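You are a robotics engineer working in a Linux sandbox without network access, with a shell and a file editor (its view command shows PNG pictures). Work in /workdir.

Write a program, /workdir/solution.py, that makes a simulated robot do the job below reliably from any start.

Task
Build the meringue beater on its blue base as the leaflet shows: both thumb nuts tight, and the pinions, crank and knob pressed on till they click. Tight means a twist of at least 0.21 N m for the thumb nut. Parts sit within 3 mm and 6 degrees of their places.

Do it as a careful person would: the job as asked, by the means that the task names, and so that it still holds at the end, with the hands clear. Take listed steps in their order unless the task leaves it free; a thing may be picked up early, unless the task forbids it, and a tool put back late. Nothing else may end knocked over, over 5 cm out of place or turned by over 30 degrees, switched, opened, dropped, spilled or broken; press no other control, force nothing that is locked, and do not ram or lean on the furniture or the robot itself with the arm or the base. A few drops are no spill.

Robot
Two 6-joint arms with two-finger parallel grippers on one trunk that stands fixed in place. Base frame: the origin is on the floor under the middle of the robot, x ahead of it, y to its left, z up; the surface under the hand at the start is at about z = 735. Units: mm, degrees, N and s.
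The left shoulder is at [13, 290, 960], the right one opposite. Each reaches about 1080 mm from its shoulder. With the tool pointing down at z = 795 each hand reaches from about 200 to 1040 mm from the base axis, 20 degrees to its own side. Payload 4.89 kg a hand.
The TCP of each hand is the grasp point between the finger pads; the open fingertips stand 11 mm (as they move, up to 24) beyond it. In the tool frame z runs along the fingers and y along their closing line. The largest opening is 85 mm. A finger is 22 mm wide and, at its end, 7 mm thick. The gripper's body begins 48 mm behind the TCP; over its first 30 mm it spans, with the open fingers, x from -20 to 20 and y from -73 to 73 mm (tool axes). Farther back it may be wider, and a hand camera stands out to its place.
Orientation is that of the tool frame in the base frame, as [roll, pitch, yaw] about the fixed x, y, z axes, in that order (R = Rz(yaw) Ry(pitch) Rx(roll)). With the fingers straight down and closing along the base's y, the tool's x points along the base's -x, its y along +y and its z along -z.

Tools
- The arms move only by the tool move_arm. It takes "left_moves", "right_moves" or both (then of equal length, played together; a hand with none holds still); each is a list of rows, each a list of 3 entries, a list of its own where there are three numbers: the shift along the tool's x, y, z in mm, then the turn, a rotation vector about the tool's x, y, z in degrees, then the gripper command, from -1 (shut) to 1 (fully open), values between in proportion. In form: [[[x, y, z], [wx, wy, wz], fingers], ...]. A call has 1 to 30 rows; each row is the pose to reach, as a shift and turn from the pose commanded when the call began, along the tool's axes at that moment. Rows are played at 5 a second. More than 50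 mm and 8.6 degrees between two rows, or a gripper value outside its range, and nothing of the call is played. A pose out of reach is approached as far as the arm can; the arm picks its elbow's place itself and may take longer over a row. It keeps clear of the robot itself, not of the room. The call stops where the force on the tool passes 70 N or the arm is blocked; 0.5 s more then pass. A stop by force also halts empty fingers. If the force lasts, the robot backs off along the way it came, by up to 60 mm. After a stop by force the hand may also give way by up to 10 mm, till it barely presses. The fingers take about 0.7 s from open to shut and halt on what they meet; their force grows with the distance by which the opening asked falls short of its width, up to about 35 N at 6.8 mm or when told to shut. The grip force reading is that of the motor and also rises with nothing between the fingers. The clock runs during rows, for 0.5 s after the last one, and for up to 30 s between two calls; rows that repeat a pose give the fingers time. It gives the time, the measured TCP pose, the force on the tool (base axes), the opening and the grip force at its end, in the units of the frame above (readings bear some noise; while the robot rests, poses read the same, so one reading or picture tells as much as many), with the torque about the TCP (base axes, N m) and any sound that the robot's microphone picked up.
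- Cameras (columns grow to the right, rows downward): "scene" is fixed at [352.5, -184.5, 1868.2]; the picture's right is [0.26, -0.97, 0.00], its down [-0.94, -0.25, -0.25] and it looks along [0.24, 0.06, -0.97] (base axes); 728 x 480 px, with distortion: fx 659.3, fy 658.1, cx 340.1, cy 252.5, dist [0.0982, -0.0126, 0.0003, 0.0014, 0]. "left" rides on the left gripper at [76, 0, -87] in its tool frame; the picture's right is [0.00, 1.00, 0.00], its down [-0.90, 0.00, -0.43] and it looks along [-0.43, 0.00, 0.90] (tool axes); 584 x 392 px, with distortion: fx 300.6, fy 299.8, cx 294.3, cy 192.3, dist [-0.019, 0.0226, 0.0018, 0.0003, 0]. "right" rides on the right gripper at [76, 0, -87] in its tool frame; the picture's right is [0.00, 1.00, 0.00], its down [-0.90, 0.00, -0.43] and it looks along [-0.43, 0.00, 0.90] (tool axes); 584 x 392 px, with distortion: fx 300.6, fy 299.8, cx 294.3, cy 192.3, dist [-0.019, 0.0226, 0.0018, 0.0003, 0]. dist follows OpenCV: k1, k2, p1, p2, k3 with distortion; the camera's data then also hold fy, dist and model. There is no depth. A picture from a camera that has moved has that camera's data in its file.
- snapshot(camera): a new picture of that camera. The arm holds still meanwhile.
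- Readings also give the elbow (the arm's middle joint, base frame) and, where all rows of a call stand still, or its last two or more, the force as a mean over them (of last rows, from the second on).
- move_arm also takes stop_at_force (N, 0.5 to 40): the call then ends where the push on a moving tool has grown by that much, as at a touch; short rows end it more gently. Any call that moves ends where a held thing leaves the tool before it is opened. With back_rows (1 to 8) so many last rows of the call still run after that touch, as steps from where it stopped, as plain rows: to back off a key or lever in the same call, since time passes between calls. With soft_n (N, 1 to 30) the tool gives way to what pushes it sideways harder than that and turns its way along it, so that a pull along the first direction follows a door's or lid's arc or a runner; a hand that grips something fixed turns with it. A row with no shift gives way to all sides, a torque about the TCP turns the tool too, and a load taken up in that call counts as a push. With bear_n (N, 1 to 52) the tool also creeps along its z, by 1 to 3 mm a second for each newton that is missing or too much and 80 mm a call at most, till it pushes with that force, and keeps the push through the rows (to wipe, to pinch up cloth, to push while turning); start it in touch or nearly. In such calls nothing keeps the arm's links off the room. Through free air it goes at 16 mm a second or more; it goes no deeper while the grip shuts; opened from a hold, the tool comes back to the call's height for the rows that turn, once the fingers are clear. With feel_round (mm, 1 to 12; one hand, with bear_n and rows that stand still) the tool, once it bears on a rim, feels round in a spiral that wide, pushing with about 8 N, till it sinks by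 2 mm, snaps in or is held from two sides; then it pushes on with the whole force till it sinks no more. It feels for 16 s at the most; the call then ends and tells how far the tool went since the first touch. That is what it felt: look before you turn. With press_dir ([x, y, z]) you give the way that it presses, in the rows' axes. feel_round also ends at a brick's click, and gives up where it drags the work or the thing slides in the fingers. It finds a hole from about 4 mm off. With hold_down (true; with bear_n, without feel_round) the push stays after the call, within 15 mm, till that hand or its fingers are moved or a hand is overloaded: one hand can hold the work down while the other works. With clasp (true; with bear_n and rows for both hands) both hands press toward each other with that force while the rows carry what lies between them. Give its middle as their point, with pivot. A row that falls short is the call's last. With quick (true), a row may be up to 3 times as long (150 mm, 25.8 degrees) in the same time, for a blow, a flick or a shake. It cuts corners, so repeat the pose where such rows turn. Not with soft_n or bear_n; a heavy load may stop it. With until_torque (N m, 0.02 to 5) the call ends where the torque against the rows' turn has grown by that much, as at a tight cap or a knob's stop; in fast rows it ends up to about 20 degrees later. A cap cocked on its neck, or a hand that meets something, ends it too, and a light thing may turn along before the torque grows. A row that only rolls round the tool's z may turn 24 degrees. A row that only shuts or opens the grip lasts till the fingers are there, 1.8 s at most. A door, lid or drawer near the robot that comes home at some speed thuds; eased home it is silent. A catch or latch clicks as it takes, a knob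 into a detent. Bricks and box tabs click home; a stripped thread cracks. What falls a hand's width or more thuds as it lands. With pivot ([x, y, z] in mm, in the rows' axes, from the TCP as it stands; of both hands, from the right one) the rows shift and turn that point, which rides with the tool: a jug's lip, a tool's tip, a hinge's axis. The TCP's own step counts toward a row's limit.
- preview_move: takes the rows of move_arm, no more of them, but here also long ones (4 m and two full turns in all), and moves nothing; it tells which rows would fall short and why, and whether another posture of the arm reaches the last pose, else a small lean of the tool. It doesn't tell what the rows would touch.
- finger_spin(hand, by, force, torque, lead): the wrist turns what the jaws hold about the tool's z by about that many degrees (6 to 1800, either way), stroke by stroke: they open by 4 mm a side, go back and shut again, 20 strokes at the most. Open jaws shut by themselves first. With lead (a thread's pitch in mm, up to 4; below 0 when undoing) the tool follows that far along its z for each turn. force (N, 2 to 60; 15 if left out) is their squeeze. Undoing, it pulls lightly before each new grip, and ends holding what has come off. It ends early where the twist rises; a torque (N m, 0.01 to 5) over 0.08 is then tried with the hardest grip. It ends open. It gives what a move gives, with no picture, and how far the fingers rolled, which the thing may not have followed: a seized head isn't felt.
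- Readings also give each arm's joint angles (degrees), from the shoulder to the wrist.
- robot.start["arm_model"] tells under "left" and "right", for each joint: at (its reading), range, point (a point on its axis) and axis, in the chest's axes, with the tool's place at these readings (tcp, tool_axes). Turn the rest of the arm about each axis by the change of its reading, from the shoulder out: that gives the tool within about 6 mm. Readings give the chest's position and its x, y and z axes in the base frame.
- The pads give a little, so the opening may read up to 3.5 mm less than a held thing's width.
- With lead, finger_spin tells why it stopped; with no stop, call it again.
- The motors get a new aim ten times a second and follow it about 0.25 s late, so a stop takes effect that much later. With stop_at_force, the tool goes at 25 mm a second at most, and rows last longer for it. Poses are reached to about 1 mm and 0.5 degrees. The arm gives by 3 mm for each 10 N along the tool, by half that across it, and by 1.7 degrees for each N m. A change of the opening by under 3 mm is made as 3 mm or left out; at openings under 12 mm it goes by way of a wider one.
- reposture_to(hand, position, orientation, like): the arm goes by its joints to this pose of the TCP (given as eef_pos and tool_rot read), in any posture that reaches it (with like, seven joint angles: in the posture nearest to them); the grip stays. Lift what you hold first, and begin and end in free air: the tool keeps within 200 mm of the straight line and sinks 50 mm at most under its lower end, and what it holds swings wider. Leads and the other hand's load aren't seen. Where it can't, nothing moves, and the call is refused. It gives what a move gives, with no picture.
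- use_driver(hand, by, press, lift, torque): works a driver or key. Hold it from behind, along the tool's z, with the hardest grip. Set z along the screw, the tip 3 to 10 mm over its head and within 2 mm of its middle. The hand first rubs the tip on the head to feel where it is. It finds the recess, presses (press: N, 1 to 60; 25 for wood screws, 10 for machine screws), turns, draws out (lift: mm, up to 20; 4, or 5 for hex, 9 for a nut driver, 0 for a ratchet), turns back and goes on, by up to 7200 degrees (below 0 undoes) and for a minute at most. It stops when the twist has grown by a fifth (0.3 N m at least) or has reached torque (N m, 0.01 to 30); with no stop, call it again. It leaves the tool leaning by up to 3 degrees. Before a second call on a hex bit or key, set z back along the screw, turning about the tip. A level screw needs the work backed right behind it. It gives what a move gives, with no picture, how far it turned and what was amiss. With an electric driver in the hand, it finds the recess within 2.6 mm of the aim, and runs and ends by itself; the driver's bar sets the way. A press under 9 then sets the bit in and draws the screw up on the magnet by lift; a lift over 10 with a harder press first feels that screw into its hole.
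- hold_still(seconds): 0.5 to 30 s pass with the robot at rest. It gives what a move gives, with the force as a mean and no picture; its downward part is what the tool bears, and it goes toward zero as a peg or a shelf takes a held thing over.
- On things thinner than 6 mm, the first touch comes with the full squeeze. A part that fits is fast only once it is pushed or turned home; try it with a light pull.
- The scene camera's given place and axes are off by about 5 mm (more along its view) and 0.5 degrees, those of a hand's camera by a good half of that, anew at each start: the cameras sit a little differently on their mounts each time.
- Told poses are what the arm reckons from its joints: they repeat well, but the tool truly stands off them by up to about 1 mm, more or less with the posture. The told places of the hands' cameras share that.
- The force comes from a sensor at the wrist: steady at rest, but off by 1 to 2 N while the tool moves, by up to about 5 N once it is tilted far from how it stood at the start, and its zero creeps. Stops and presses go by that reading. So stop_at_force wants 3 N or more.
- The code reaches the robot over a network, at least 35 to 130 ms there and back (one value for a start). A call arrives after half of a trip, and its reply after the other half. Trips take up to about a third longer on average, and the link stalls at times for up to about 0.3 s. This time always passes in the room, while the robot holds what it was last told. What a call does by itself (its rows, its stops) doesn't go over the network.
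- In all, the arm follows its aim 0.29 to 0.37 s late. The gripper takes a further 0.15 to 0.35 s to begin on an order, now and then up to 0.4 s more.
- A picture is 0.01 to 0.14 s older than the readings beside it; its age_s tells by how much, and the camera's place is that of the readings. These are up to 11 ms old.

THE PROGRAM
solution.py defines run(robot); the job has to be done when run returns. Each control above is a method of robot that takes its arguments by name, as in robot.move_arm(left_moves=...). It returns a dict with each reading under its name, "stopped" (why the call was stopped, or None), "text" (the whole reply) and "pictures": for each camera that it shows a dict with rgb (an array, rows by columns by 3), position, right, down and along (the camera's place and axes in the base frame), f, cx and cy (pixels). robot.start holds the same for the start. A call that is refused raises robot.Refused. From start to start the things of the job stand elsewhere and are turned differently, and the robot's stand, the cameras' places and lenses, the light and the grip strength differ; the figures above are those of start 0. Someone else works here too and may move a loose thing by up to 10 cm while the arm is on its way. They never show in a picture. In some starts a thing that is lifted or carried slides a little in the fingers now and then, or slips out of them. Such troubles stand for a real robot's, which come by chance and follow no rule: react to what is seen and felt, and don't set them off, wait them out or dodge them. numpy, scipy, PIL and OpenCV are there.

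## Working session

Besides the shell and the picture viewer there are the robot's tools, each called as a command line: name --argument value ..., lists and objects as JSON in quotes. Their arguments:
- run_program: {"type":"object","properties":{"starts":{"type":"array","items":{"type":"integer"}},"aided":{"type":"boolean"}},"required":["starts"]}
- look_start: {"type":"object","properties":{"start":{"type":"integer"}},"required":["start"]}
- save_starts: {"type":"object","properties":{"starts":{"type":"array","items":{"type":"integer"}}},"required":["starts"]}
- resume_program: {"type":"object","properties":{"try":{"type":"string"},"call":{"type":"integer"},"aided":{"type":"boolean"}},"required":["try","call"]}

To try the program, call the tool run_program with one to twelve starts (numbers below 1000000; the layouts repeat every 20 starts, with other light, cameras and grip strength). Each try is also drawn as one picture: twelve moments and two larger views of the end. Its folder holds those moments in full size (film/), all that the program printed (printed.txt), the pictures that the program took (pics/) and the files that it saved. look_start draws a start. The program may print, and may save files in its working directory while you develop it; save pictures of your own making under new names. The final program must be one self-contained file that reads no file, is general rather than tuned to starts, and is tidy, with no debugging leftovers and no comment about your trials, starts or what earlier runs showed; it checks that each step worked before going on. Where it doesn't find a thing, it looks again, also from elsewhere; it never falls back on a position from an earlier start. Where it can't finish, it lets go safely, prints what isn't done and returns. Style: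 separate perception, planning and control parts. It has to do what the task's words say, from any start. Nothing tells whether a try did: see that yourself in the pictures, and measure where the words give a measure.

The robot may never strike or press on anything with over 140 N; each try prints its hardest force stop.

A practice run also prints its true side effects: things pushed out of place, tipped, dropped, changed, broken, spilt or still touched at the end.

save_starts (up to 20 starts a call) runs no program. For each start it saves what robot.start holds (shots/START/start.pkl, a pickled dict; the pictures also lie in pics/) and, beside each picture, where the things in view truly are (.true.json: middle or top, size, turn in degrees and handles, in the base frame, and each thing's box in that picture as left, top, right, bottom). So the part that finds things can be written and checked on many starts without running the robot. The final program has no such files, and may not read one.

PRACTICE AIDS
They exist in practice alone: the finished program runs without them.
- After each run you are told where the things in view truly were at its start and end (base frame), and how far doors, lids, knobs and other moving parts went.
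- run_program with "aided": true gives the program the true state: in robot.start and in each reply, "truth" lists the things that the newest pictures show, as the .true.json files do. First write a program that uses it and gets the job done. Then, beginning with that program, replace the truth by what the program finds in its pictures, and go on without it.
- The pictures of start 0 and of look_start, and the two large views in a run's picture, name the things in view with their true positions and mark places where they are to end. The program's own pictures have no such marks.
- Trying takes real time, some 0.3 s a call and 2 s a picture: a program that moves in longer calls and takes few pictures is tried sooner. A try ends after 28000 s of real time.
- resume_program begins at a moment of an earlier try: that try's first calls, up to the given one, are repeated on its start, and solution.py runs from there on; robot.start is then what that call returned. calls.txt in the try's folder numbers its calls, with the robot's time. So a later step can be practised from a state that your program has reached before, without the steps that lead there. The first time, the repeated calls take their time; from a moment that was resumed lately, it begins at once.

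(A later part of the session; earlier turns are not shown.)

```bash
cd /workdir && cat src/30_vision.py src/35_survey.py
```

```text
# ----------------------------------------------------------------------------
# Perception, part 1: fitting the edges of a known shape to pictures
# ----------------------------------------------------------------------------

NOMINAL_MOUNT = shift(76, 0, -87) @ turn(-19.97, -20.0, 88.41)
RAY_STEPS = np.r_[np.arange(0.9, 10, 0.9), np.arange(10, 50, 2.5), np.arange(50, 230, 5)]


def in_sight(eye, points, bodies):
    """Which points have no opaque body between them and the eye."""
    seen, sight = np.ones(len(points), bool), unit(eye - points)
    for body in bodies:
        if body.kind is JAR:
            continue
        low, high = body.kind.shape.bounds
        offset = body.middle - points
        along = np.maximum((offset * sight).sum(1), 0)
        near = seen & (norm(offset - sight * along[:, None]) < norm(high - low) / 2)
        if near.any():
            rays = points[near, None] + sight[near, None] * RAY_STEPS[:, None]
            seen[near] = body.distance(rays.reshape(-1, 3), 1.0).reshape(near.sum(), -1).min(1) > -0.3
    return seen


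class Picture:
    """A picture from a hand's camera, with the camera's true pose."""

    def __init__(self, data, tool, mount, opening):
        self.data, self.tool, self.camera, self.opening = data, tool, tool @ mount, opening
        rgb = data['rgb'].astype(np.float32)
        self.height, self.width = rgb.shape[:2]
        self.image = cv2.GaussianBlur(rgb, (0, 0), 0.7) * np.float32(110 / max(np.median(rgb[:220]), 20))

    @property
    def eye(self):
        return self.camera[:3, 3]

    def project(self, points):
        local = (points - self.eye) @ self.camera[:3, :3]
        depth = np.maximum(local[..., 2], 1.0)
        x, y = np.clip(local[..., 0] / depth, -2, 2), np.clip(local[..., 1] / depth, -2, 2)
        k1, k2, p1, p2, k3 = self.data['dist']
        r = x * x + y * y
        scale = 1 + r * (k1 + r * (k2 + r * k3))
        return np.stack([self.data['cx'] + self.data['f'] * (x * scale + 2 * p1 * x * y + p2 * (r + 2 * x * x)),
                         self.data['cy'] + self.data['fy'] * (y * scale + p1 * (r + 2 * y * y) + 2 * p2 * x * y)], -1)

    def contains(self, pixels, margin=3):
        return ((pixels >= margin) & (pixels <= (self.width - 1 - margin, self.height - 1 - margin))).all(-1)

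    def sample(self, layer, pixels, how=cv2.INTER_LINEAR):
        pixels = np.asarray(pixels, np.float32)
        return cv2.remap(layer, pixels[..., 0], pixels[..., 1], how, borderMode=cv2.BORDER_REPLICATE)

    @cached_property
    def unmasked(self):
        """1 at the pixels that the fingers leave free, 0 elsewhere."""
        mask = np.ones((self.height, self.width), np.float32)
        for corners in finger_blocks(self.opening):
            outline = cv2.convexHull(self.project(apply(self.tool, corners)).astype(np.float32))
            cv2.fillConvexPoly(mask, np.round(outline).astype(np.int32), 0)
        return cv2.erode(mask, np.ones((5, 5), np.uint8))

    def visible(self, points, bodies):
        """Which points lie in the picture and behind neither the fingers nor the given bodies."""
        pixels = self.project(points)
        seen = self.contains(pixels) & (self.sample(self.unmasked, pixels[None])[0] > 0.5)
        seen[seen] = in_sight(self.eye, points[seen], bodies)
        return seen

    @cached_property
    def ridges(self):
        """Thin bright lines, as on the jar."""
        bright = self.image[..., 1:].mean(2)
        return bright - cv2.morphologyEx(bright, cv2.MORPH_OPEN, np.ones((7, 7), np.uint8))

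    @cached_property
    def directions(self):
        """At each pixel, the doubled direction of an edge there, as a vector of length below one."""
        gx, gy = (cv2.Sobel(self.image, cv2.CV_32F, *order) / 8 for order in ((1, 0), (0, 1)))
        xx, yy, xy = (cv2.GaussianBlur((a * b).sum(2), (0, 0), 0.7) for a, b in ((gx, gx), (gy, gy), (gx, gy)))
        return np.dstack([xx - yy, 2 * xy]) / (xx + yy + 30)[..., None]

    def normals(self, points, tangents):
        pixels = self.project(points)
        along = unit(self.project(points + 0.1 * tangents) - pixels)
        return pixels, along[:, ::-1] * (1, -1)

    def find_edges(self, pixels, normals, reach, ridge=False):
        """How far along each normal the best edge lies, and a weight for it."""
        offsets = np.arange(-reach - 1, reach + 1.01, 0.25)
        line = pixels[:, None] + normals[:, None] * offsets[:, None]
        side = normals[:, None, ::-1] * (0.7, -0.7)
        layer = self.ridges if ridge else self.image
        profile = sum(self.sample(layer, line + k * side, cv2.INTER_CUBIC) for k in (-1, 0, 1)) / 3
        strength = profile[:, 2:-2] if ridge else norm(profile[:, 4:] - profile[:, :-4])
        offsets = offsets[3:-3]
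        before, here, after = strength[:, :-2], strength[:, 1:-1], strength[:, 2:]
        merit = np.where((here >= before) & (here > after), np.minimum(here, 25 + here / 4), 0)
        merit = merit * np.exp(-(offsets / reach) ** 2)
        rows, best = np.arange(len(pixels)), merit.argmax(1)
        a, b, c = before[rows, best], here[rows, best], after[rows, best]
        offset = offsets[best] + 0.125 * (a - c) / np.minimum(a - 2 * b + c, -1e-6)
        return np.clip(offset, -reach, reach), (merit[rows, best] > 4) * np.minimum(b / 20, 1)


def outline_in(picture, kind, T, others=(), limit=600):
    """Those edge points of a thing at T that the picture shows, and their directions, in its own frame."""
    points, tangents = kind.shape.edges(apply(inverse(T), picture.eye))
    keep = np.unique(np.linspace(0, len(points) - 1, min(len(points), limit)).astype(int))
    points, tangents = points[keep], tangents[keep]
    seen = picture.visible(apply(T, points), [Body(kind, T)] + list(others))
    return points[seen], tangents[seen]


def edge_rows(picture, points, tangents, centre, reach, ridge=False):
    """Least-squares rows: how a shift and a turn about `centre` would move points onto their edges."""
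    pixels, normals = picture.normals(points, tangents)
    offset, weight = picture.find_edges(pixels, normals, reach, ridge)
    slope = np.stack([((picture.project(points + 0.05 * axis) - pixels) * normals).sum(1) / 0.05
                      for axis in np.eye(3)], 1)
    return np.c_[slope, np.radians(np.cross(points - centre, slope))], offset, weight


def robust_step(rows, offset, weight, reach, stiffness, pull):
    """The step that best meets the edges, outliers aside, against a prior that pulls back."""
    step = np.zeros(6)
    for width in (reach, reach / 2, reach / 3):
        w = weight / (1 + ((offset - rows @ step) / width) ** 2) ** 2 / 0.7 ** 2
        step = np.linalg.solve(rows.T @ (rows * w[:, None]) + stiffness, rows.T @ (w * offset) + stiffness @ pull)
    return step


def fit(bodies, pictures, freedom, others=(), reaches=(4, 3, 2, 1.5, 1.5), axes=np.eye(3), centre=None):
    """The motion that best lays the bodies, as one rigid group, on the pictures' edges.

    freedom: how far they may be off, as three shifts and three turns along `axes`."""
    frame = np.kron(np.eye(2), axes)
    stiffness = frame @ np.diag(1 / np.maximum(freedom, 1e-3) ** 2) @ frame.T
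    centre = bodies[0].middle if centre is None else centre
    motion, outlines = pose(), []
    for index, reach in enumerate(reaches):
        if index % 2 == 0:
            moved = [Body(b.kind, motion @ b.pose) for b in bodies]
            outlines = [(picture, body, *outline_in(picture, body.kind, now.pose,
                                                    [b for b in moved if b is not now] + list(others)))
                        for picture in pictures for body, now in zip(bodies, moved)]
        here = apply(motion, centre)
        found = [edge_rows(picture, apply(motion @ body.pose, points), tangents @ (motion @ body.pose)[:3, :3].T,
                           here, reach, body.kind is JAR)
                 for picture, body, points, tangents in outlines if len(points)]
        if not found:
            break
        pull = -np.r_[here - centre, rotation_vector(motion)]
        step = robust_step(*(np.concatenate(column) for column in zip(*found)), reach, stiffness, pull)
        motion = shift(*step[:3]) @ about(here, turn(*step[3:])) @ motion
    return motion


def edge_scores(picture, kind, T, others=(), shifts=np.zeros((1, 3)), blur=0.0, limit=600):
    """How well the picture's edges bear out the thing at each shift from T, and from how many points."""
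    points, tangents = outline_in(picture, kind, T, others, limit)
    if len(points) < 8:
        return np.zeros(len(shifts)), 0
    points = apply(T, points)
    pixels, normals = picture.normals(points, tangents @ T[:3, :3].T)
    slopes = np.stack([picture.project(points + axis) - pixels for axis in np.eye(3)])
    pixels = pixels + np.tensordot(shifts, slopes, 1)
    layer = picture.ridges if kind is JAR else picture.directions
    values = picture.sample(cv2.GaussianBlur(layer, (0, 0), blur) if blur else layer, pixels)
    if kind is JAR:
        return (values / (values + 10)).mean(1), len(points)
    nx, ny = normals.T
    return (values[..., 0] * (nx * nx - ny * ny) + values[..., 1] * 2 * nx * ny).mean(1), len(points)


def support(kind, T, pictures, others=()):
    """How well the pictures bear out the thing at T: about 0 where it is not, up to 1."""
    found = [edge_scores(picture, kind, T, others) for picture in pictures]
    return sum(score[0] * count for score, count in found) / (sum(count for _, count in found) + 10)


def search(kind, T, pictures, others, radius, turns=(0,), step=1.5, keep=1):
    """The best poses among level shifts and turns of T, by the pictures' edges."""
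    grid = np.arange(-int(radius / step), int(radius / step) + 1) * step
    shifts = np.array([(x, y, 0) for x in grid for y in grid if np.hypot(x, y) <= radius + 1e-6])
    results = []
    for angle in turns:
        turned = about(apply(T, kind.shape.middle), turn(z=angle)) @ T
        found = [edge_scores(picture, kind, turned, others, shifts, 0.8, 260) for picture in pictures]
        scores = sum(score * count for score, count in found) / (sum(count for _, count in found) + 10)
        results.append((scores.max(), shift(*shifts[scores.argmax()]) @ turned))
    return [T for _, T in sorted(results, key=lambda result: -result[0])[:keep]]


def pad_edges():
    """Points and directions of the edges of the fully open finger pads, in the tool frame."""
    segments = [((11, 43.96, -24), (11, 43.96, 6)), ((11, 49.04, -24), (11, 49.04, 0)),
                ((-11, 42.56, -22), (-11, 42.56, 5)), ((-6, 42.56, 10.93), (6, 42.56, 10.93)),
                ((11, 44.6, 7.28), (11, 48.4, 7.28)), ((11, 44.6, -26.59), (11, 48.4, -26.59))]
    points, tangents = [], []
    for segment, count in zip(segments, (16, 14, 16, 10, 8, 8)):
        for side in (1, -1):
            a, b = np.array(segment) * (1, side, 1)
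            points.append(np.linspace(a, b, count))
            tangents.append(np.tile(unit(b - a), (count, 1)))
    return np.vstack(points), np.vstack(tangents)


def find_mount(shots):
    """The camera's true pose on its hand, from how the open finger pads show in its pictures."""
    data = dict(shots[0], rgb=np.mean([shot['rgb'] for shot in shots], axis=0))
    picture = Picture(data, pose(), NOMINAL_MOUNT, FULL_OPENING)
    points, tangents = pad_edges()
    stiffness = np.diag(1 / np.array([4, 4, 4, 0.3, 0.3, 0.3]) ** 2)
    best = (-1.0, NOMINAL_MOUNT)
    for depth in (0, -5, 5, -10, 10):
        picture.camera = NOMINAL_MOUNT @ shift(z=depth)
        for reach in (14, 10, 6, 4, 2, 1.5, 1.5, 1.5):
            rows, offset, weight = edge_rows(picture, points, tangents, picture.eye, reach)
            pull = np.r_[picture.eye - NOMINAL_MOUNT[:3, 3], rotation_vector(picture.camera @ inverse(NOMINAL_MOUNT))]
            step = robust_step(rows, offset, 4 * weight, reach, stiffness, pull)
            picture.camera = shift(*-step[:3]) @ about(picture.eye, turn(*-step[3:])) @ picture.camera
        best = max(best, (float((weight * (np.abs(offset) < 0.4)).mean()), picture.camera), key=lambda b: b[0])
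    return best[1]
# ----------------------------------------------------------------------------
# Perception, part 2: finding the bench and the things on it
# ----------------------------------------------------------------------------

CELL = 2.0
WHOLE_AREA = (200.0, -760.0, 1160.0, 760.0)


def ramp(values, low, high):
    return np.clip((values - low) / (high - low), 0, 1)


def colour_layers(picture, wood):
    """How much each pixel has of each colour, judged against the log colour of the bench's wood."""
    red, green, blue = np.moveaxis(np.log(picture.image + 6) - wood, 2, 0)
    cool, fresh = blue - red, green - red
    blueness = ramp(cool, 0.55, 0.8)
    grey = ramp(cool, 0.2, 0.38) * (1 - blueness)
    return {'blue': blueness, 'red': ramp(-fresh, 0.17, 0.3), 'yellow': ramp(fresh - 0.45 * cool, 0.07, 0.15),
            'grey': grey, 'dark': grey * ramp(-green, 0.1, 0.35), 'white': grey * ramp(green, -0.3, 0.0),
            'foreign': ramp(cool, 0.15, 0.3), 'glass': picture.ridges / (picture.ridges + 10),
            'wood': np.dstack([green, ramp(np.abs(cool), 0.3, 0.15) * ramp(np.abs(fresh), 0.2, 0.12)])}


def wood_colour(picture):
    """The log colour of the bench in a picture: the median of its warmer pixels."""
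    pixels = np.log(picture.image[::3, ::3][picture.unmasked[::3, ::3] > 0] + 6)
    cool, fresh = pixels[:, 2] - pixels[:, 0], pixels[:, 1] - pixels[:, 0]
    warm = (cool < -0.33) & (fresh > -0.45) & (np.abs(fresh - 0.42 * cool) < 0.1)
    return np.median(pixels[warm], axis=0) if warm.sum() > 300 else np.median(pixels, axis=0) + (0.2, 0, -0.3)


class Overview:
    """Pictures laid together on level planes over an area of the bench. Rows run along y."""

    def __init__(self, pictures, area=WHOLE_AREA):
        self.pictures, self.corner = pictures, np.array(area[:2])
        self.blocks = np.ceil((np.array(area[2:]) - self.corner) / (4 * CELL)).astype(int)
        self.layers = [colour_layers(picture, wood_colour(picture)) for picture in pictures]
        self.masks = [picture.unmasked.copy() for picture in pictures]

    def point(self, row, column):
        return self.corner + CELL * (np.array([column, row]) + 0.5)

    def hide(self, body):
        """Leaves out the pixels that show a convex body."""
        for picture, mask in zip(self.pictures, self.masks):
            points = apply(body.pose, body.kind.shape.skin)
            points = points[(points - picture.eye) @ picture.camera[:3, 2] > 30]
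            if len(points) > 2:
                outline = cv2.convexHull(picture.project(points).astype(np.float32))
                cv2.fillConvexPoly(mask, np.round(outline).astype(np.int32), 0)

    def plane(self, colour, level):
        """The mean of a colour over the pictures at a height, and where any picture shows that plane."""
        x, y = np.meshgrid(*(self.corner[i] + 4 * CELL * (np.arange(self.blocks[i]) + 0.5) for i in (0, 1)))
        points = np.dstack([x, y, np.full_like(x, BENCH_Z + level)])
        total, weights = 0.0, 1e-6
        for picture, layers, mask in zip(self.pictures, self.layers, self.masks):
            sight = picture.eye - points
            worth = (400 / norm(sight)) ** 2 * unit(sight)[..., 2].clip(0, 1) ** 2 * (sight @ picture.camera[:3, 2] < 0)
            pixels, worth = (cv2.resize(a.astype(np.float32), None, fx=4, fy=4) for a in (picture.project(points), worth))
            weight = worth * picture.contains(pixels) * (picture.sample(mask, pixels) > 0.9)
            values = picture.sample(layers[colour], pixels)
            if colour == 'wood':
                values = off_grain(values[..., 0]) * values[..., 1]
            total, weights = total + weight * values, weights + weight
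        return (total / weights).astype(np.float32), weights > 0.02


def off_grain(brightness):
    """How far the brightness departs from that of the wood's grain, which runs down the columns."""
    coarse = cv2.resize(brightness, None, fx=1, fy=0.25, interpolation=cv2.INTER_AREA)
    grain = cv2.resize(median_filter(coarse, size=(15, 1)), brightness.shape[::-1])
    return np.clip((brightness - grain) / 0.2, -1, 1)


@dataclass
class Bench:
    """The corners of the bench's top. Walls may stand at its sides and its back."""
    low: np.ndarray
    high: np.ndarray

    def to_edge(self, points):
        return np.minimum(points[..., :2] - self.low, self.high - points[..., :2]).min(-1)

    def to_walls(self, points):
        return np.minimum(points[..., 1] - self.low[1], (self.high - points[..., :2]).min(-1)) + 8


def find_bench(overview):
    foreign, seen = overview.plane('foreign', 0)
    wood = seen & (foreign < 0.5)
    limits = []
    for axis in (0, 1):
        kept = wood.sum(axis) >= 0.2 * seen.sum(axis)
        runs, _ = label(kept)
        inside = np.flatnonzero(runs == np.bincount(runs, wood.sum(axis) * kept).argmax())
        limits.append(inside[[0, -1]])
    return Bench(*(overview.point(row, column) for column, row in zip(*limits)))


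@lru_cache(maxsize=None)
def stencil(kind, rest):
    """Weights that add up the colour on a resting thing and take off the colour round it."""
    reach = norm(apply(rest.pose, kind.shape.skin)[:, :2]).max() + 12
    span = np.arange(-int(reach / CELL), int(reach / CELL) + 1) * CELL
    x, y = np.meshgrid(span, span)
    body = Body(kind, rest.pose)
    gap = np.min([body.distance(np.c_[x.ravel(), y.ravel(), np.full(x.size, rest.level + dz)]) for dz in (-2, 0, 1)], 0)
    inside = (gap < 0.4).reshape(x.shape).astype(np.float32)
    apart = cv2.distanceTransform((inside == 0).astype(np.uint8), cv2.DIST_L2, 5) * CELL
    around = ((apart > 2.5) & (apart < 9)).astype(np.float32)
    return inside / inside.sum() - around / around.sum()


def candidates(overview, kind, rest, count):
    """Poses at which the colours suggest a thing that rests in the given way, with their scores."""
    plane, _ = overview.plane(kind.colour, rest.level)
    weights = stencil(kind, rest)
    middle = (len(weights) - 1) / 2
    step = np.clip(np.degrees(3.5 / middle), 4, 20)
    turns = np.arange(0, rest.period, step) if rest.period > 60 else [0]
    best, angle = np.full((2, *plane.shape), -1, np.float32), np.zeros((2, *plane.shape))
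    for degrees in turns:
        turned = cv2.warpAffine(weights, cv2.getRotationMatrix2D((middle, middle), -degrees, 1), weights.shape)
        score, half = cv2.filter2D(plane, -1, turned, borderType=cv2.BORDER_CONSTANT), int(degrees >= 180)
        angle[half][score > best[half]] = degrees
        best[half] = np.maximum(best[half], score)
    found = []
    for _ in range(count):
        half, row, column = np.unravel_index(best.argmax(), best.shape)
        T = shift(*overview.point(row, column), BENCH_Z) @ turn(z=angle[half, row, column]) @ rest.pose
        found.append((float(best.max()), T))
        best[half, max(row - 9, 0):row + 10, max(column - 9, 0):column + 10] = -1
    return found


def nearest_pictures(pictures, body, others, count=3):
    """The pictures that show most of a body."""
    skin = apply(body.pose, body.kind.shape.skin[::len(body.kind.shape.skin) // 40 + 1])
    worth = np.array([picture.visible(skin, others).mean() / norm(picture.eye - body.middle) for picture in pictures])
    return [pictures[i] for i in np.argsort(-worth)[:count] if worth[i] > 0.25 * worth.max()]


def settle(kind, T, pictures, others, radius=6.0, turns=(0,)):
    """The pose near T at which a thing on the bench best fits the pictures, and its support."""
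    sway = 2.0 if kind.round and tilt(T) > 20 else 0.2
    fits = []
    for guess in search(kind, T, pictures, others, radius, turns, keep=2):
        fitted = fit([Body(kind, guess)], pictures, np.array([4, 4, 0.15, sway / 10, sway / 10, 6]), others) @ guess
        fits.append((support(kind, fitted, pictures, others), fitted))
    return max(fits, key=lambda result: result[0])


def overlaps(body, others, depth=3.0):
    """Whether a body would lie in another one."""
    for other in others:
        for a, b in ((body, other), (other, body)):
            if (b.distance(apply(a.pose, a.kind.shape.skin), 0) < 0.5).mean() > 0.12:
                return True
    return False


def detect(overview, kind, others):
    """Poses at which a thing of this kind may be, with a score for each, the best first."""
    rough = [(score, T, rest) for rest in kind.rests for score, T in candidates(overview, kind, rest, 6)]
    rough = sorted((item for item in rough if not overlaps(Body(kind, item[1]), others)), key=lambda item: -item[0])
    found = []
    for score, T, rest in rough[:7]:
        pictures = nearest_pictures(overview.pictures, Body(kind, T), others)
        if score < 0.4 * rough[0][0] and len(found) >= kind.count or not pictures:
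            continue
        span = np.degrees(4 / (len(stencil(kind, rest)) * CELL / 2))
        turns = np.linspace(-2 * span, 2 * span, 5) if rest.period > 60 else np.arange(0, rest.period or 1, 6)
        backing, T = settle(kind, T, pictures, others, turns=turns)
        found.append((score + backing, T, score, backing))
    return sorted(found, key=lambda item: -item[0])
```

```bash
cd /workdir && cat src/40_planning.py src/45_moves.py src/50_control.py
```

```text
# ----------------------------------------------------------------------------
# Planning, part 1: what an arm reaches and what it would touch
# ----------------------------------------------------------------------------

ROW_SHIFT, ROW_TURN = 46.0, 8.0
FAR = 60.0                  # gaps wider than this all count the same
TRAVEL_HEIGHT = 235.0       # long ways pass this far above the bench
BACK_OFF = 60.0             # the hand comes and goes this far along its fingers


class Arm:
    """An arm's kinematics. Its six coordinates are the azimuth of its plane, the wrist's radius and
    height in that plane, the tool's elevation in the plane and sway out of it, and the tool's roll."""

    UPPER_ARM, FOREARM, OFFSET, WRIST, HAND, STRETCH = 425.0, 392.0, 134.0, 100.0, 242.0, 806.0
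    RADII = np.array([62, 52, 62, 52, 62, 50, 50, 52, 54, 56, 70], float)

    def __init__(self, side):
        self.side = side
        self.root = np.array([60.0, 420.0 * side, 960.0])

    @staticmethod
    def axes(azimuth, elevation):
        """Outward along the plane, across it, and along the middle link of the wrist."""
        out = np.stack([np.cos(azimuth), np.sin(azimuth), np.zeros_like(azimuth)], -1)
        return out, np.cross(UP, out), np.cos(elevation)[:, None] * out + np.sin(elevation)[:, None] * UP

    def coordinates(self, tools):
        x, z = tools[:, :3, 0], tools[:, :3, 2]
        d = tools[:, :3, 3] - self.HAND * z - self.root
        azimuth = np.arctan2(d[:, 1], d[:, 0]) + np.arcsin(self.side * self.OFFSET / np.maximum(norm(d[:, :2]), 135))
        elevation = np.arctan2(z[:, 0] * np.cos(azimuth) + z[:, 1] * np.sin(azimuth), -z[:, 2])
        out, across, link = self.axes(azimuth, elevation)
        wrist = d - self.WRIST * link
        sway = np.arcsin(np.clip((z * across).sum(1), -1, 1))
        roll = np.arctan2((x * np.cross(z, link)).sum(1), -(x * link).sum(1))
        return np.c_[np.degrees(azimuth), (wrist * out).sum(1), wrist[:, 2], np.degrees([elevation, sway, roll]).T]

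    def tools(self, q):
        out, across, link = self.axes(np.radians(q[:, 0]), np.radians(q[:, 3]))
        sway, roll = np.radians(q[:, 4:5]), np.radians(q[:, 5:6])
        z = np.cos(sway) * np.cross(across, link) + np.sin(sway) * across
        x = np.sin(roll) * np.cross(z, link) - np.cos(roll) * link
        tools = np.tile(np.eye(4), (len(q), 1, 1))
        tools[:, :3, :3] = np.stack([x, np.cross(z, x), z], -1)
        tools[:, :3, 3] = (self.root + q[:, 1:2] * out + q[:, 2:3] * UP - self.side * self.OFFSET * across
                           + self.WRIST * link + self.HAND * z)
        return tools

    def reaches(self, q):
        stretch = np.hypot(q[:, 1], q[:, 2])
        return ((stretch <= self.STRETCH + 1.5) & (stretch > 240) & (q[:, 1] > 60) & (-self.side * q[:, 0] < 55)
                & (q[:, 3] > -56) & (q[:, 3] < 85) & (np.abs(q[:, 4]) < 58) & (np.abs(q[:, 5]) < 168))

    def effort(self, q):
        """How awkward postures are."""
        stretch = np.hypot(q[:, 1], q[:, 2])
        return (np.maximum(stretch - 760, 0) / 40 + stretch / 1000 + (q[:, 5] / 150) ** 4
                + np.maximum(-q[:, 3], 0) / 40 + np.abs(q[:, 4]) / 60)

    def balls(self, q):
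        """The middles of balls, of sizes RADII, that cover the wrist and the forearm."""
        out, across, link = self.axes(np.radians(q[:, 0]), np.radians(q[:, 3]))
        stretch = np.hypot(q[:, 1], q[:, 2])
        cosine = (self.UPPER_ARM ** 2 + stretch ** 2 - self.FOREARM ** 2) / (2 * self.UPPER_ARM * stretch)
        rise = (np.arctan2(q[:, 2], q[:, 1]) + np.arccos(np.clip(cosine, -1, 1)))[:, None]
        elbow = self.root + self.UPPER_ARM * (np.cos(rise) * out + np.sin(rise) * UP)
        first = self.root + q[:, 1:2] * out + q[:, 2:3] * UP
        second = first - self.side * self.OFFSET * across
        third = second + self.WRIST * link
        return np.stack([third, (second + third) / 2, second, (first + second) / 2, first]
                        + [first + t * (elbow - first) for t in np.linspace(1 / 6, 1, 6)], 1)

    def drawn_in(self, q):
        """The postures with the wrist drawn in as far as the arm's length demands."""
        radius = np.minimum(q[:, 1], np.sqrt(np.maximum(self.STRETCH ** 2 - q[:, 2] ** 2, 0)))
        return np.c_[q[:, 0], radius, q[:, 2:]]


@lru_cache(maxsize=None)
def hand_balls(opening):
    """Balls (x, y, z, radius) in the tool frame that cover the gripper and its camera."""
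    y, tip = opening / 2, fingertip(opening)
    finger = [(x, y + t, tip - back, 0) for x in np.linspace(-PAD_WIDTH / 2, PAD_WIDTH / 2, 5)
              for t in (0, PAD_THICKNESS) for back in (0, 6, 14, 24, PAD_LENGTH)]
    finger += [(0, y + 6.5, tip - back, 7.5) for back in (13, 21, 29)]
    finger += [(0, y + 17, tip - 47, 18), (0, y / 2 + 30, -60, 25), (0, 45, -84, 31), (0, 15, -70, 27)]
    body = [(0, 0, -108, 45), (0, 0, -150, 48), (0, 0, -195, 50), (82, 0, -100, 30), (50, 0, -112, 23),
            (-42, 0, -102, 31)]
    return np.vstack([finger, np.array(finger) * (1, -1, 1, 1), body])


def load_balls(kind, held):
    """The same for a thing that is held."""
    skin = kind.shape.skin[::len(kind.shape.skin) // 260 + 1]
    return np.c_[apply(held, skin), np.zeros(len(skin))]


def spread(tools, balls):
    return np.einsum('pij,nj->pni', tools[:, :3, :3], balls[:, :3]) + tools[:, None, :3, 3]


def gaps_to(bodies, points, radii):
    """For each row of balls, the least gap between them and the bodies."""
    flat, sizes = points.reshape(-1, 3), np.tile(radii, len(points))
    least = np.full(len(flat), FAR)
    for body in bodies:
        corners = apply(body.pose, body.kind.shape.corners)
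        outside = np.maximum(corners.min(0) - flat, flat - corners.max(0)).max(1)
        near = np.flatnonzero(outside - sizes < least)
        if len(near):
            least[near] = np.minimum(least[near], body.distance(flat[near]) - sizes[near])
    return least.reshape(len(points), -1).min(1)


def gaps(scene, arm, tools, opening, ignore=()):
    """At each tool pose, the arm's gap to things and walls, and to the bench; -FAR out of reach."""
    q = arm.coordinates(tools)
    ok = arm.reaches(q)
    things, bench = np.full(len(q), -FAR), np.full(len(q), -FAR)
    if ok.any():
        balls = hand_balls(round(opening))
        points = np.concatenate([spread(tools[ok], balls), arm.balls(q[ok])], 1)
        radii = np.r_[balls[:, 3], arm.RADII]
        things[ok] = np.minimum(gaps_to([b for b in scene.bodies if b not in ignore], points, radii),
                                (scene.bench.to_walls(points) - radii).min(1))
        bench[ok] = (points[..., 2] - radii).min(1) - BENCH_Z
    return things, bench


def load_gaps(scene, tools, load, held):
    """At each tool pose, a held body's gap to the other things and the bench."""
    points = spread(tools, load_balls(load.kind, held))
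    others = [body for body in scene.bodies if body is not load]
    return np.minimum(gaps_to(others, points, np.zeros(points.shape[1])), points[..., 2].min(1) - BENCH_Z)


def route(scene, arm, start, goal, opening, load=None, held=None):
    """Rows that lead from one tool pose to another, slowly where they pass close to something."""
    ends = np.array([start, goal])
    q_ends = arm.coordinates(ends)
    balls = np.vstack([hand_balls(round(opening))] + ([load_balls(load.kind, held)] if load else []))
    lowest = (spread(ends, balls)[..., 2] - balls[:, 3]).min(1) - BENCH_Z
    long_way = norm((goal - start)[:2, 3]) > 160
    best = None
    for top in (TRAVEL_HEIGHT, 280, 330) + ((190, 140) if long_way else (0, lowest.max(), lowest.max() + 50, 190)):
        high = q_ends + np.outer(np.maximum(top - lowest, 0), [0, 0, 1, 0, 0, 0])
        corners = [q_ends[0], high[0], high[1], q_ends[1]]
        q = np.vstack([np.linspace(a, b, int(np.abs((b - a) / (0.7, 8, 8, 2, 2, 4)).max()) + 2)
                       for a, b in zip(corners, corners[1:])])
        tools = arm.tools(arm.drawn_in(q))
        free = np.minimum(*gaps(scene, arm, tools, opening, [load]))
        if load:
            free = np.minimum(free, load_gaps(scene, tools, load, held))
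        leaving = norm(tools[:, :3, 3] - start[:3, 3]) < 25
        if free[-1] <= 0 or (free < np.where(leaving, min(free[0] - 1, 3), min(free[-1] - 1, 3))).any():
            continue
        steps = np.linalg.inv(tools[:-1]) @ tools[1:]
        stride = np.clip(6 + 0.9 * minimum_filter1d(free, 5)[1:], 6, ROW_SHIFT)
        spans = np.maximum(norm(steps[:, :3, 3]) / stride,
                           np.degrees(Rotation.from_matrix(steps[:, :3, :3]).magnitude()) / ROW_TURN)
        clock = np.r_[0, np.cumsum(spans + 1e-6)]
        cost = clock[-1] + 2 * spans[free[1:] < 15].sum() + 100 * (long_way and top < TRAVEL_HEIGHT)
        if best is None or cost < best[0]:
            best = cost, clock, tools
    if best is None:
        return None
    _, clock, tools = best
    at = np.interp(np.linspace(0, clock[-1], int(clock[-1]) + 2)[1:-1], clock, np.arange(len(clock)))
    return [blend(tools[int(i)], tools[int(i) + 1], i % 1) for i in at] + [goal]


def viewpoints(scene, arm, point, distance, marks=None, ignore=()):
    """Tool poses, the best first, from which the open hand's camera sees a point and the marks round it."""
    azimuth = np.degrees(np.arctan2(*(point - arm.root)[1::-1]))
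    sight = (turn(y=10) @ NOMINAL_MOUNT)[:3, 2]
    options = [(lean, farther, turn(z=azimuth) @ turn(y=-lean) @ turn(z=roll) @ turn(y=180))
               for lean in (0, 15, 30) for farther in (1, 1.3, 1.7) for roll in range(-150, 151, 30)]
    tools = np.array([shift(*point) @ T @ shift(*(-sight * distance * farther - NOMINAL_MOUNT[:3, 3]))
                      for _, farther, T in options])
    free = np.minimum(*gaps(scene, arm, tools, FULL_OPENING))
    costs = (np.array([lean / 20 + 4 * (farther - 1) for lean, farther, _ in options])
             + arm.effort(arm.coordinates(tools)) + np.maximum(30 - free, 0) / 8)
    chosen = [i for i in np.argsort(costs) if free[i] > 12][:24]
    marks = point[None] if marks is None else marks
    others = [body for body in scene.bodies if body not in ignore]
    for i in chosen:
        costs[i] += 12 * (1 - in_sight((tools[i] @ NOMINAL_MOUNT)[:3, 3], marks, others).mean())
    return [(costs[i], tools[i]) for i in sorted(chosen, key=lambda i: costs[i])]
# ----------------------------------------------------------------------------
# Planning, part 2: which hand takes a part how, and where it is set down between
# ----------------------------------------------------------------------------

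REGRIP_COST = 7.0


@dataclass(eq=False)
class Spot:
    """A pose for a part, and the height from which it is lowered there."""
    pose: np.ndarray
    rise: float = 20.0
    seat: bool = False
    risk: float = 0.0


@dataclass(eq=False)
class Move:
    """One carry of a part."""
    cost: float
    arm: Arm
    grip: Grip
    pick: np.ndarray
    spot: Spot


def stances(scene, arm, body, spot, grip, ignore=(), spins=None):
    """The cost and the tool pose of the best way to hold a part at a spot, or (inf, None)."""
    if spins is None:
        spins = np.arange(0, 360, 15) if body.kind.round else (0,)
    tools = np.array([spot.pose @ turn(z=spin) for spin in spins]) @ inverse(grip.held)
    lifted = [shift(z=spot.rise * t) @ tools for t in (0.5, 1)]
    usable = arm.reaches(arm.coordinates(tools)) & arm.reaches(arm.coordinates(lifted[1])) & (tools[:, 2, 2] < -0.4)
    tools, lifted = tools[usable], [poses[usable] for poses in lifted]
    if not len(tools):
        return np.inf, None
    ignore = [body, *ignore]
    ways = [(tools @ shift(z=-back * BACK_OFF), grip.opening) for back in (0.15, 0.35, 0.65, 1)]
    ways += [(tools @ shift(z=fingertip(grip.width) - fingertip(grip.opening)), grip.opening), (tools, grip.width)]
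    ways += [(poses, grip.width) for poses in lifted]
    found = np.array([gaps(scene, arm, poses, opening, ignore) for poses, opening in ways])
    things, bench = found[:, 0].min(0), found[:, 1].min(0)
    costs = (arm.effort(arm.coordinates(lifted[1])) + np.degrees(np.arccos(-tools[:, 2, 2].clip(-1, 1))) / 25
             + 8 * np.maximum(1 - things / 14, 0) ** 2 + np.maximum(1 - things / FAR, 0))
    costs[(things < 0.5) | (bench < 0.7)] = np.inf
    if spot.seat:
        costs += grip.lean / 12
    return costs.min(), tools[costs.argmin()]


def lifts_freely(scene, body, ignore=()):
    """Whether nothing lies on a body or hangs over it."""
    tools = np.array([shift(z=height) for height in (6, 12, 20, 30, 45)])
    points = spread(tools, load_balls(body.kind, body.pose))
    others = [b for b in scene.bodies if b is not body and b not in ignore and not b.built_in]
    return gaps_to(others, points, np.zeros(points.shape[1])).min() > 0


def free_places(scene, body, count=3):
    """Roomy points of the bench, within easy reach of both hands and apart from each other."""
    grid = np.array([(x, y, BENCH_Z) for x in np.arange(360, 900, 20.0) for y in np.arange(-420, 421, 20.0)])
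    columns = grid[:, None] + np.outer([4, 12, 20, 50, 120], UP)
    room = scene.bench.to_edge(grid) - 30
    for other in scene.bodies:
        if other is not body:
            room = np.minimum(room, other.distance(columns.reshape(-1, 3)).reshape(len(grid), -1).min(1))
    low, high = body.kind.shape.bounds
    room = room - (high - low)[:2].max() / 2
    merit = np.where(room > 25, np.minimum(room, 90) - 0.12 * norm(grid[:, :2] - (560, 0)), -np.inf)
    places = []
    while len(places) < count and np.isfinite(merit.max()):
        places.append(grid[merit.argmax()])
        merit[norm(grid - places[-1]) < 150] = -np.inf
    return places


def bench_spots(scene, body):
    """Where and how a part could be set down to be taken anew."""
    spots = []
    for place in free_places(scene, body):
        for rest in body.kind.rests:
            if rest.risk is not None:
                turns = (0,) if rest.period == 0 or body.kind.round and tilt(rest.pose) < 10 else (0, 90, 180, 270)
                spots += [Spot(shift(*place) @ turn(z=angle) @ rest.pose, risk=rest.risk) for angle in turns]
    return spots


def next_move(scene, arms, body, seat, aside=False, ignore=(), direct=False):
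    """The first carry of the cheapest series that brings a part to its seat, or None.
    With `aside`, that first carry ends on the bench; with `direct`, it has to be the only one."""
    if not lifts_freely(scene, body, ignore):
        return None
    holds = [(arm, grip) for arm in arms for grip in body.kind.grips]

    def table(spot):
        return np.array([stances(scene, arm, body, spot, grip, ignore)[0] + grip.risk / 2 for arm, grip in holds])

    here = Spot(body.pose)
    picks = table(here)
    if not np.isfinite(picks).any():
        return None
    spots, tables, onward = [seat], [table(seat)], np.zeros(1)
    if aside or not direct and (picks + tables[0]).min() > REGRIP_COST + 4:
        spots += bench_spots(scene, body)
        tables += [table(spot) for spot in spots[1:]]
        carries = (np.array(tables)[:, None] + np.array(tables)).min(2)
        carries += np.array([REGRIP_COST + spot.risk for spot in spots])[:, None]
        onward = np.r_[0, np.full(len(spots) - 1, 1000.0 if aside else np.inf)]
        for _ in range(2):
            onward = np.minimum(onward, (carries + onward).min(1))
        if aside:
            onward[0] = np.inf
    costs = picks + np.array(tables) + onward[:, None]
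    if not np.isfinite(costs).any():
        return None
    spot, hold = np.unravel_index(costs.argmin(), costs.shape)
    arm, grip = holds[hold]
    return Move(costs.min(), arm, grip, stances(scene, arm, body, here, grip, ignore)[1], spots[spot])


def blocker(scene, arms, body, seat):
    """The loose part that has to be moved before this one can be brought to its seat, or None."""
    near = [other for other in scene.bodies if other is not body and other.kind.grips and not other.built_in]
    near.sort(key=lambda other: gaps_to([other], apply(body.pose, body.kind.shape.skin)[None], 0)[0])
    for count in range(1, 4):
        if next_move(scene, arms, body, seat, ignore=near[:count]):
            return near[count - 1]
    return None
# ----------------------------------------------------------------------------
# Control: one arm with its gripper and camera
# ----------------------------------------------------------------------------

ROWS_PER_CALL = 30


class Hand:
    def __init__(self, robot, name):
        self.robot, self.name = robot, name
        self.side = 1 if name == 'left' else -1
        self.mount = NOMINAL_MOUNT
        self.read(robot.start)
        self.opening = self.width

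    def read(self, reply):
        self.reply = reply
        angles = reply[f'{self.name}_tool_rot']
        self.tool = pose(reply[f'{self.name}_eef_pos'], Rotation.from_euler('xyz', angles, degrees=True).as_matrix())
        self.width = reply[f'{self.name}_width']
        self.force = np.array(reply[f'{self.name}_ft_force'])
        self.torque = np.array(reply[f'{self.name}_wrist_torque'])
        self.stopped = reply.get('stopped')
        self.heard = reply.get('heard') or ''

    def play(self, poses, **options):
        """Moves through closely spaced poses. Returns whether it got to the last one."""
        fingers = float(np.clip(2 * self.opening / 85.0 - 1, -1, 1))
        for first in range(0, len(poses), ROWS_PER_CALL):
            steps = [inverse(self.tool) @ T for T in poses[first:first + ROWS_PER_CALL]]
            rows = [[step[:3, 3].tolist(), rotation_vector(step).tolist(), fingers] for step in steps]
            self.read(self.robot.move_arm(**{f'{self.name}_moves': rows}, **options))
            if self.stopped:
                return False
        return True

    def line(self, target, step=ROW_SHIFT, settle=1, **options):
        """Moves straight to a pose, by at most `step` a row."""
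        way = inverse(self.tool) @ target
        count = int(max(norm(way[:3, 3]) / step, norm(rotation_vector(way)) / ROW_TURN)) + 1
        return self.play([blend(self.tool, target, (k + 1) / count) for k in range(count)] + [target] * settle, **options)

    def set_jaws(self, opening):
        self.opening = opening
        self.play([self.tool] * 2)

    def shoot(self):
        data = self.robot.snapshot(camera=self.name)['pictures'][self.name]
        return Picture(data, self.tool, self.mount, self.width)
```

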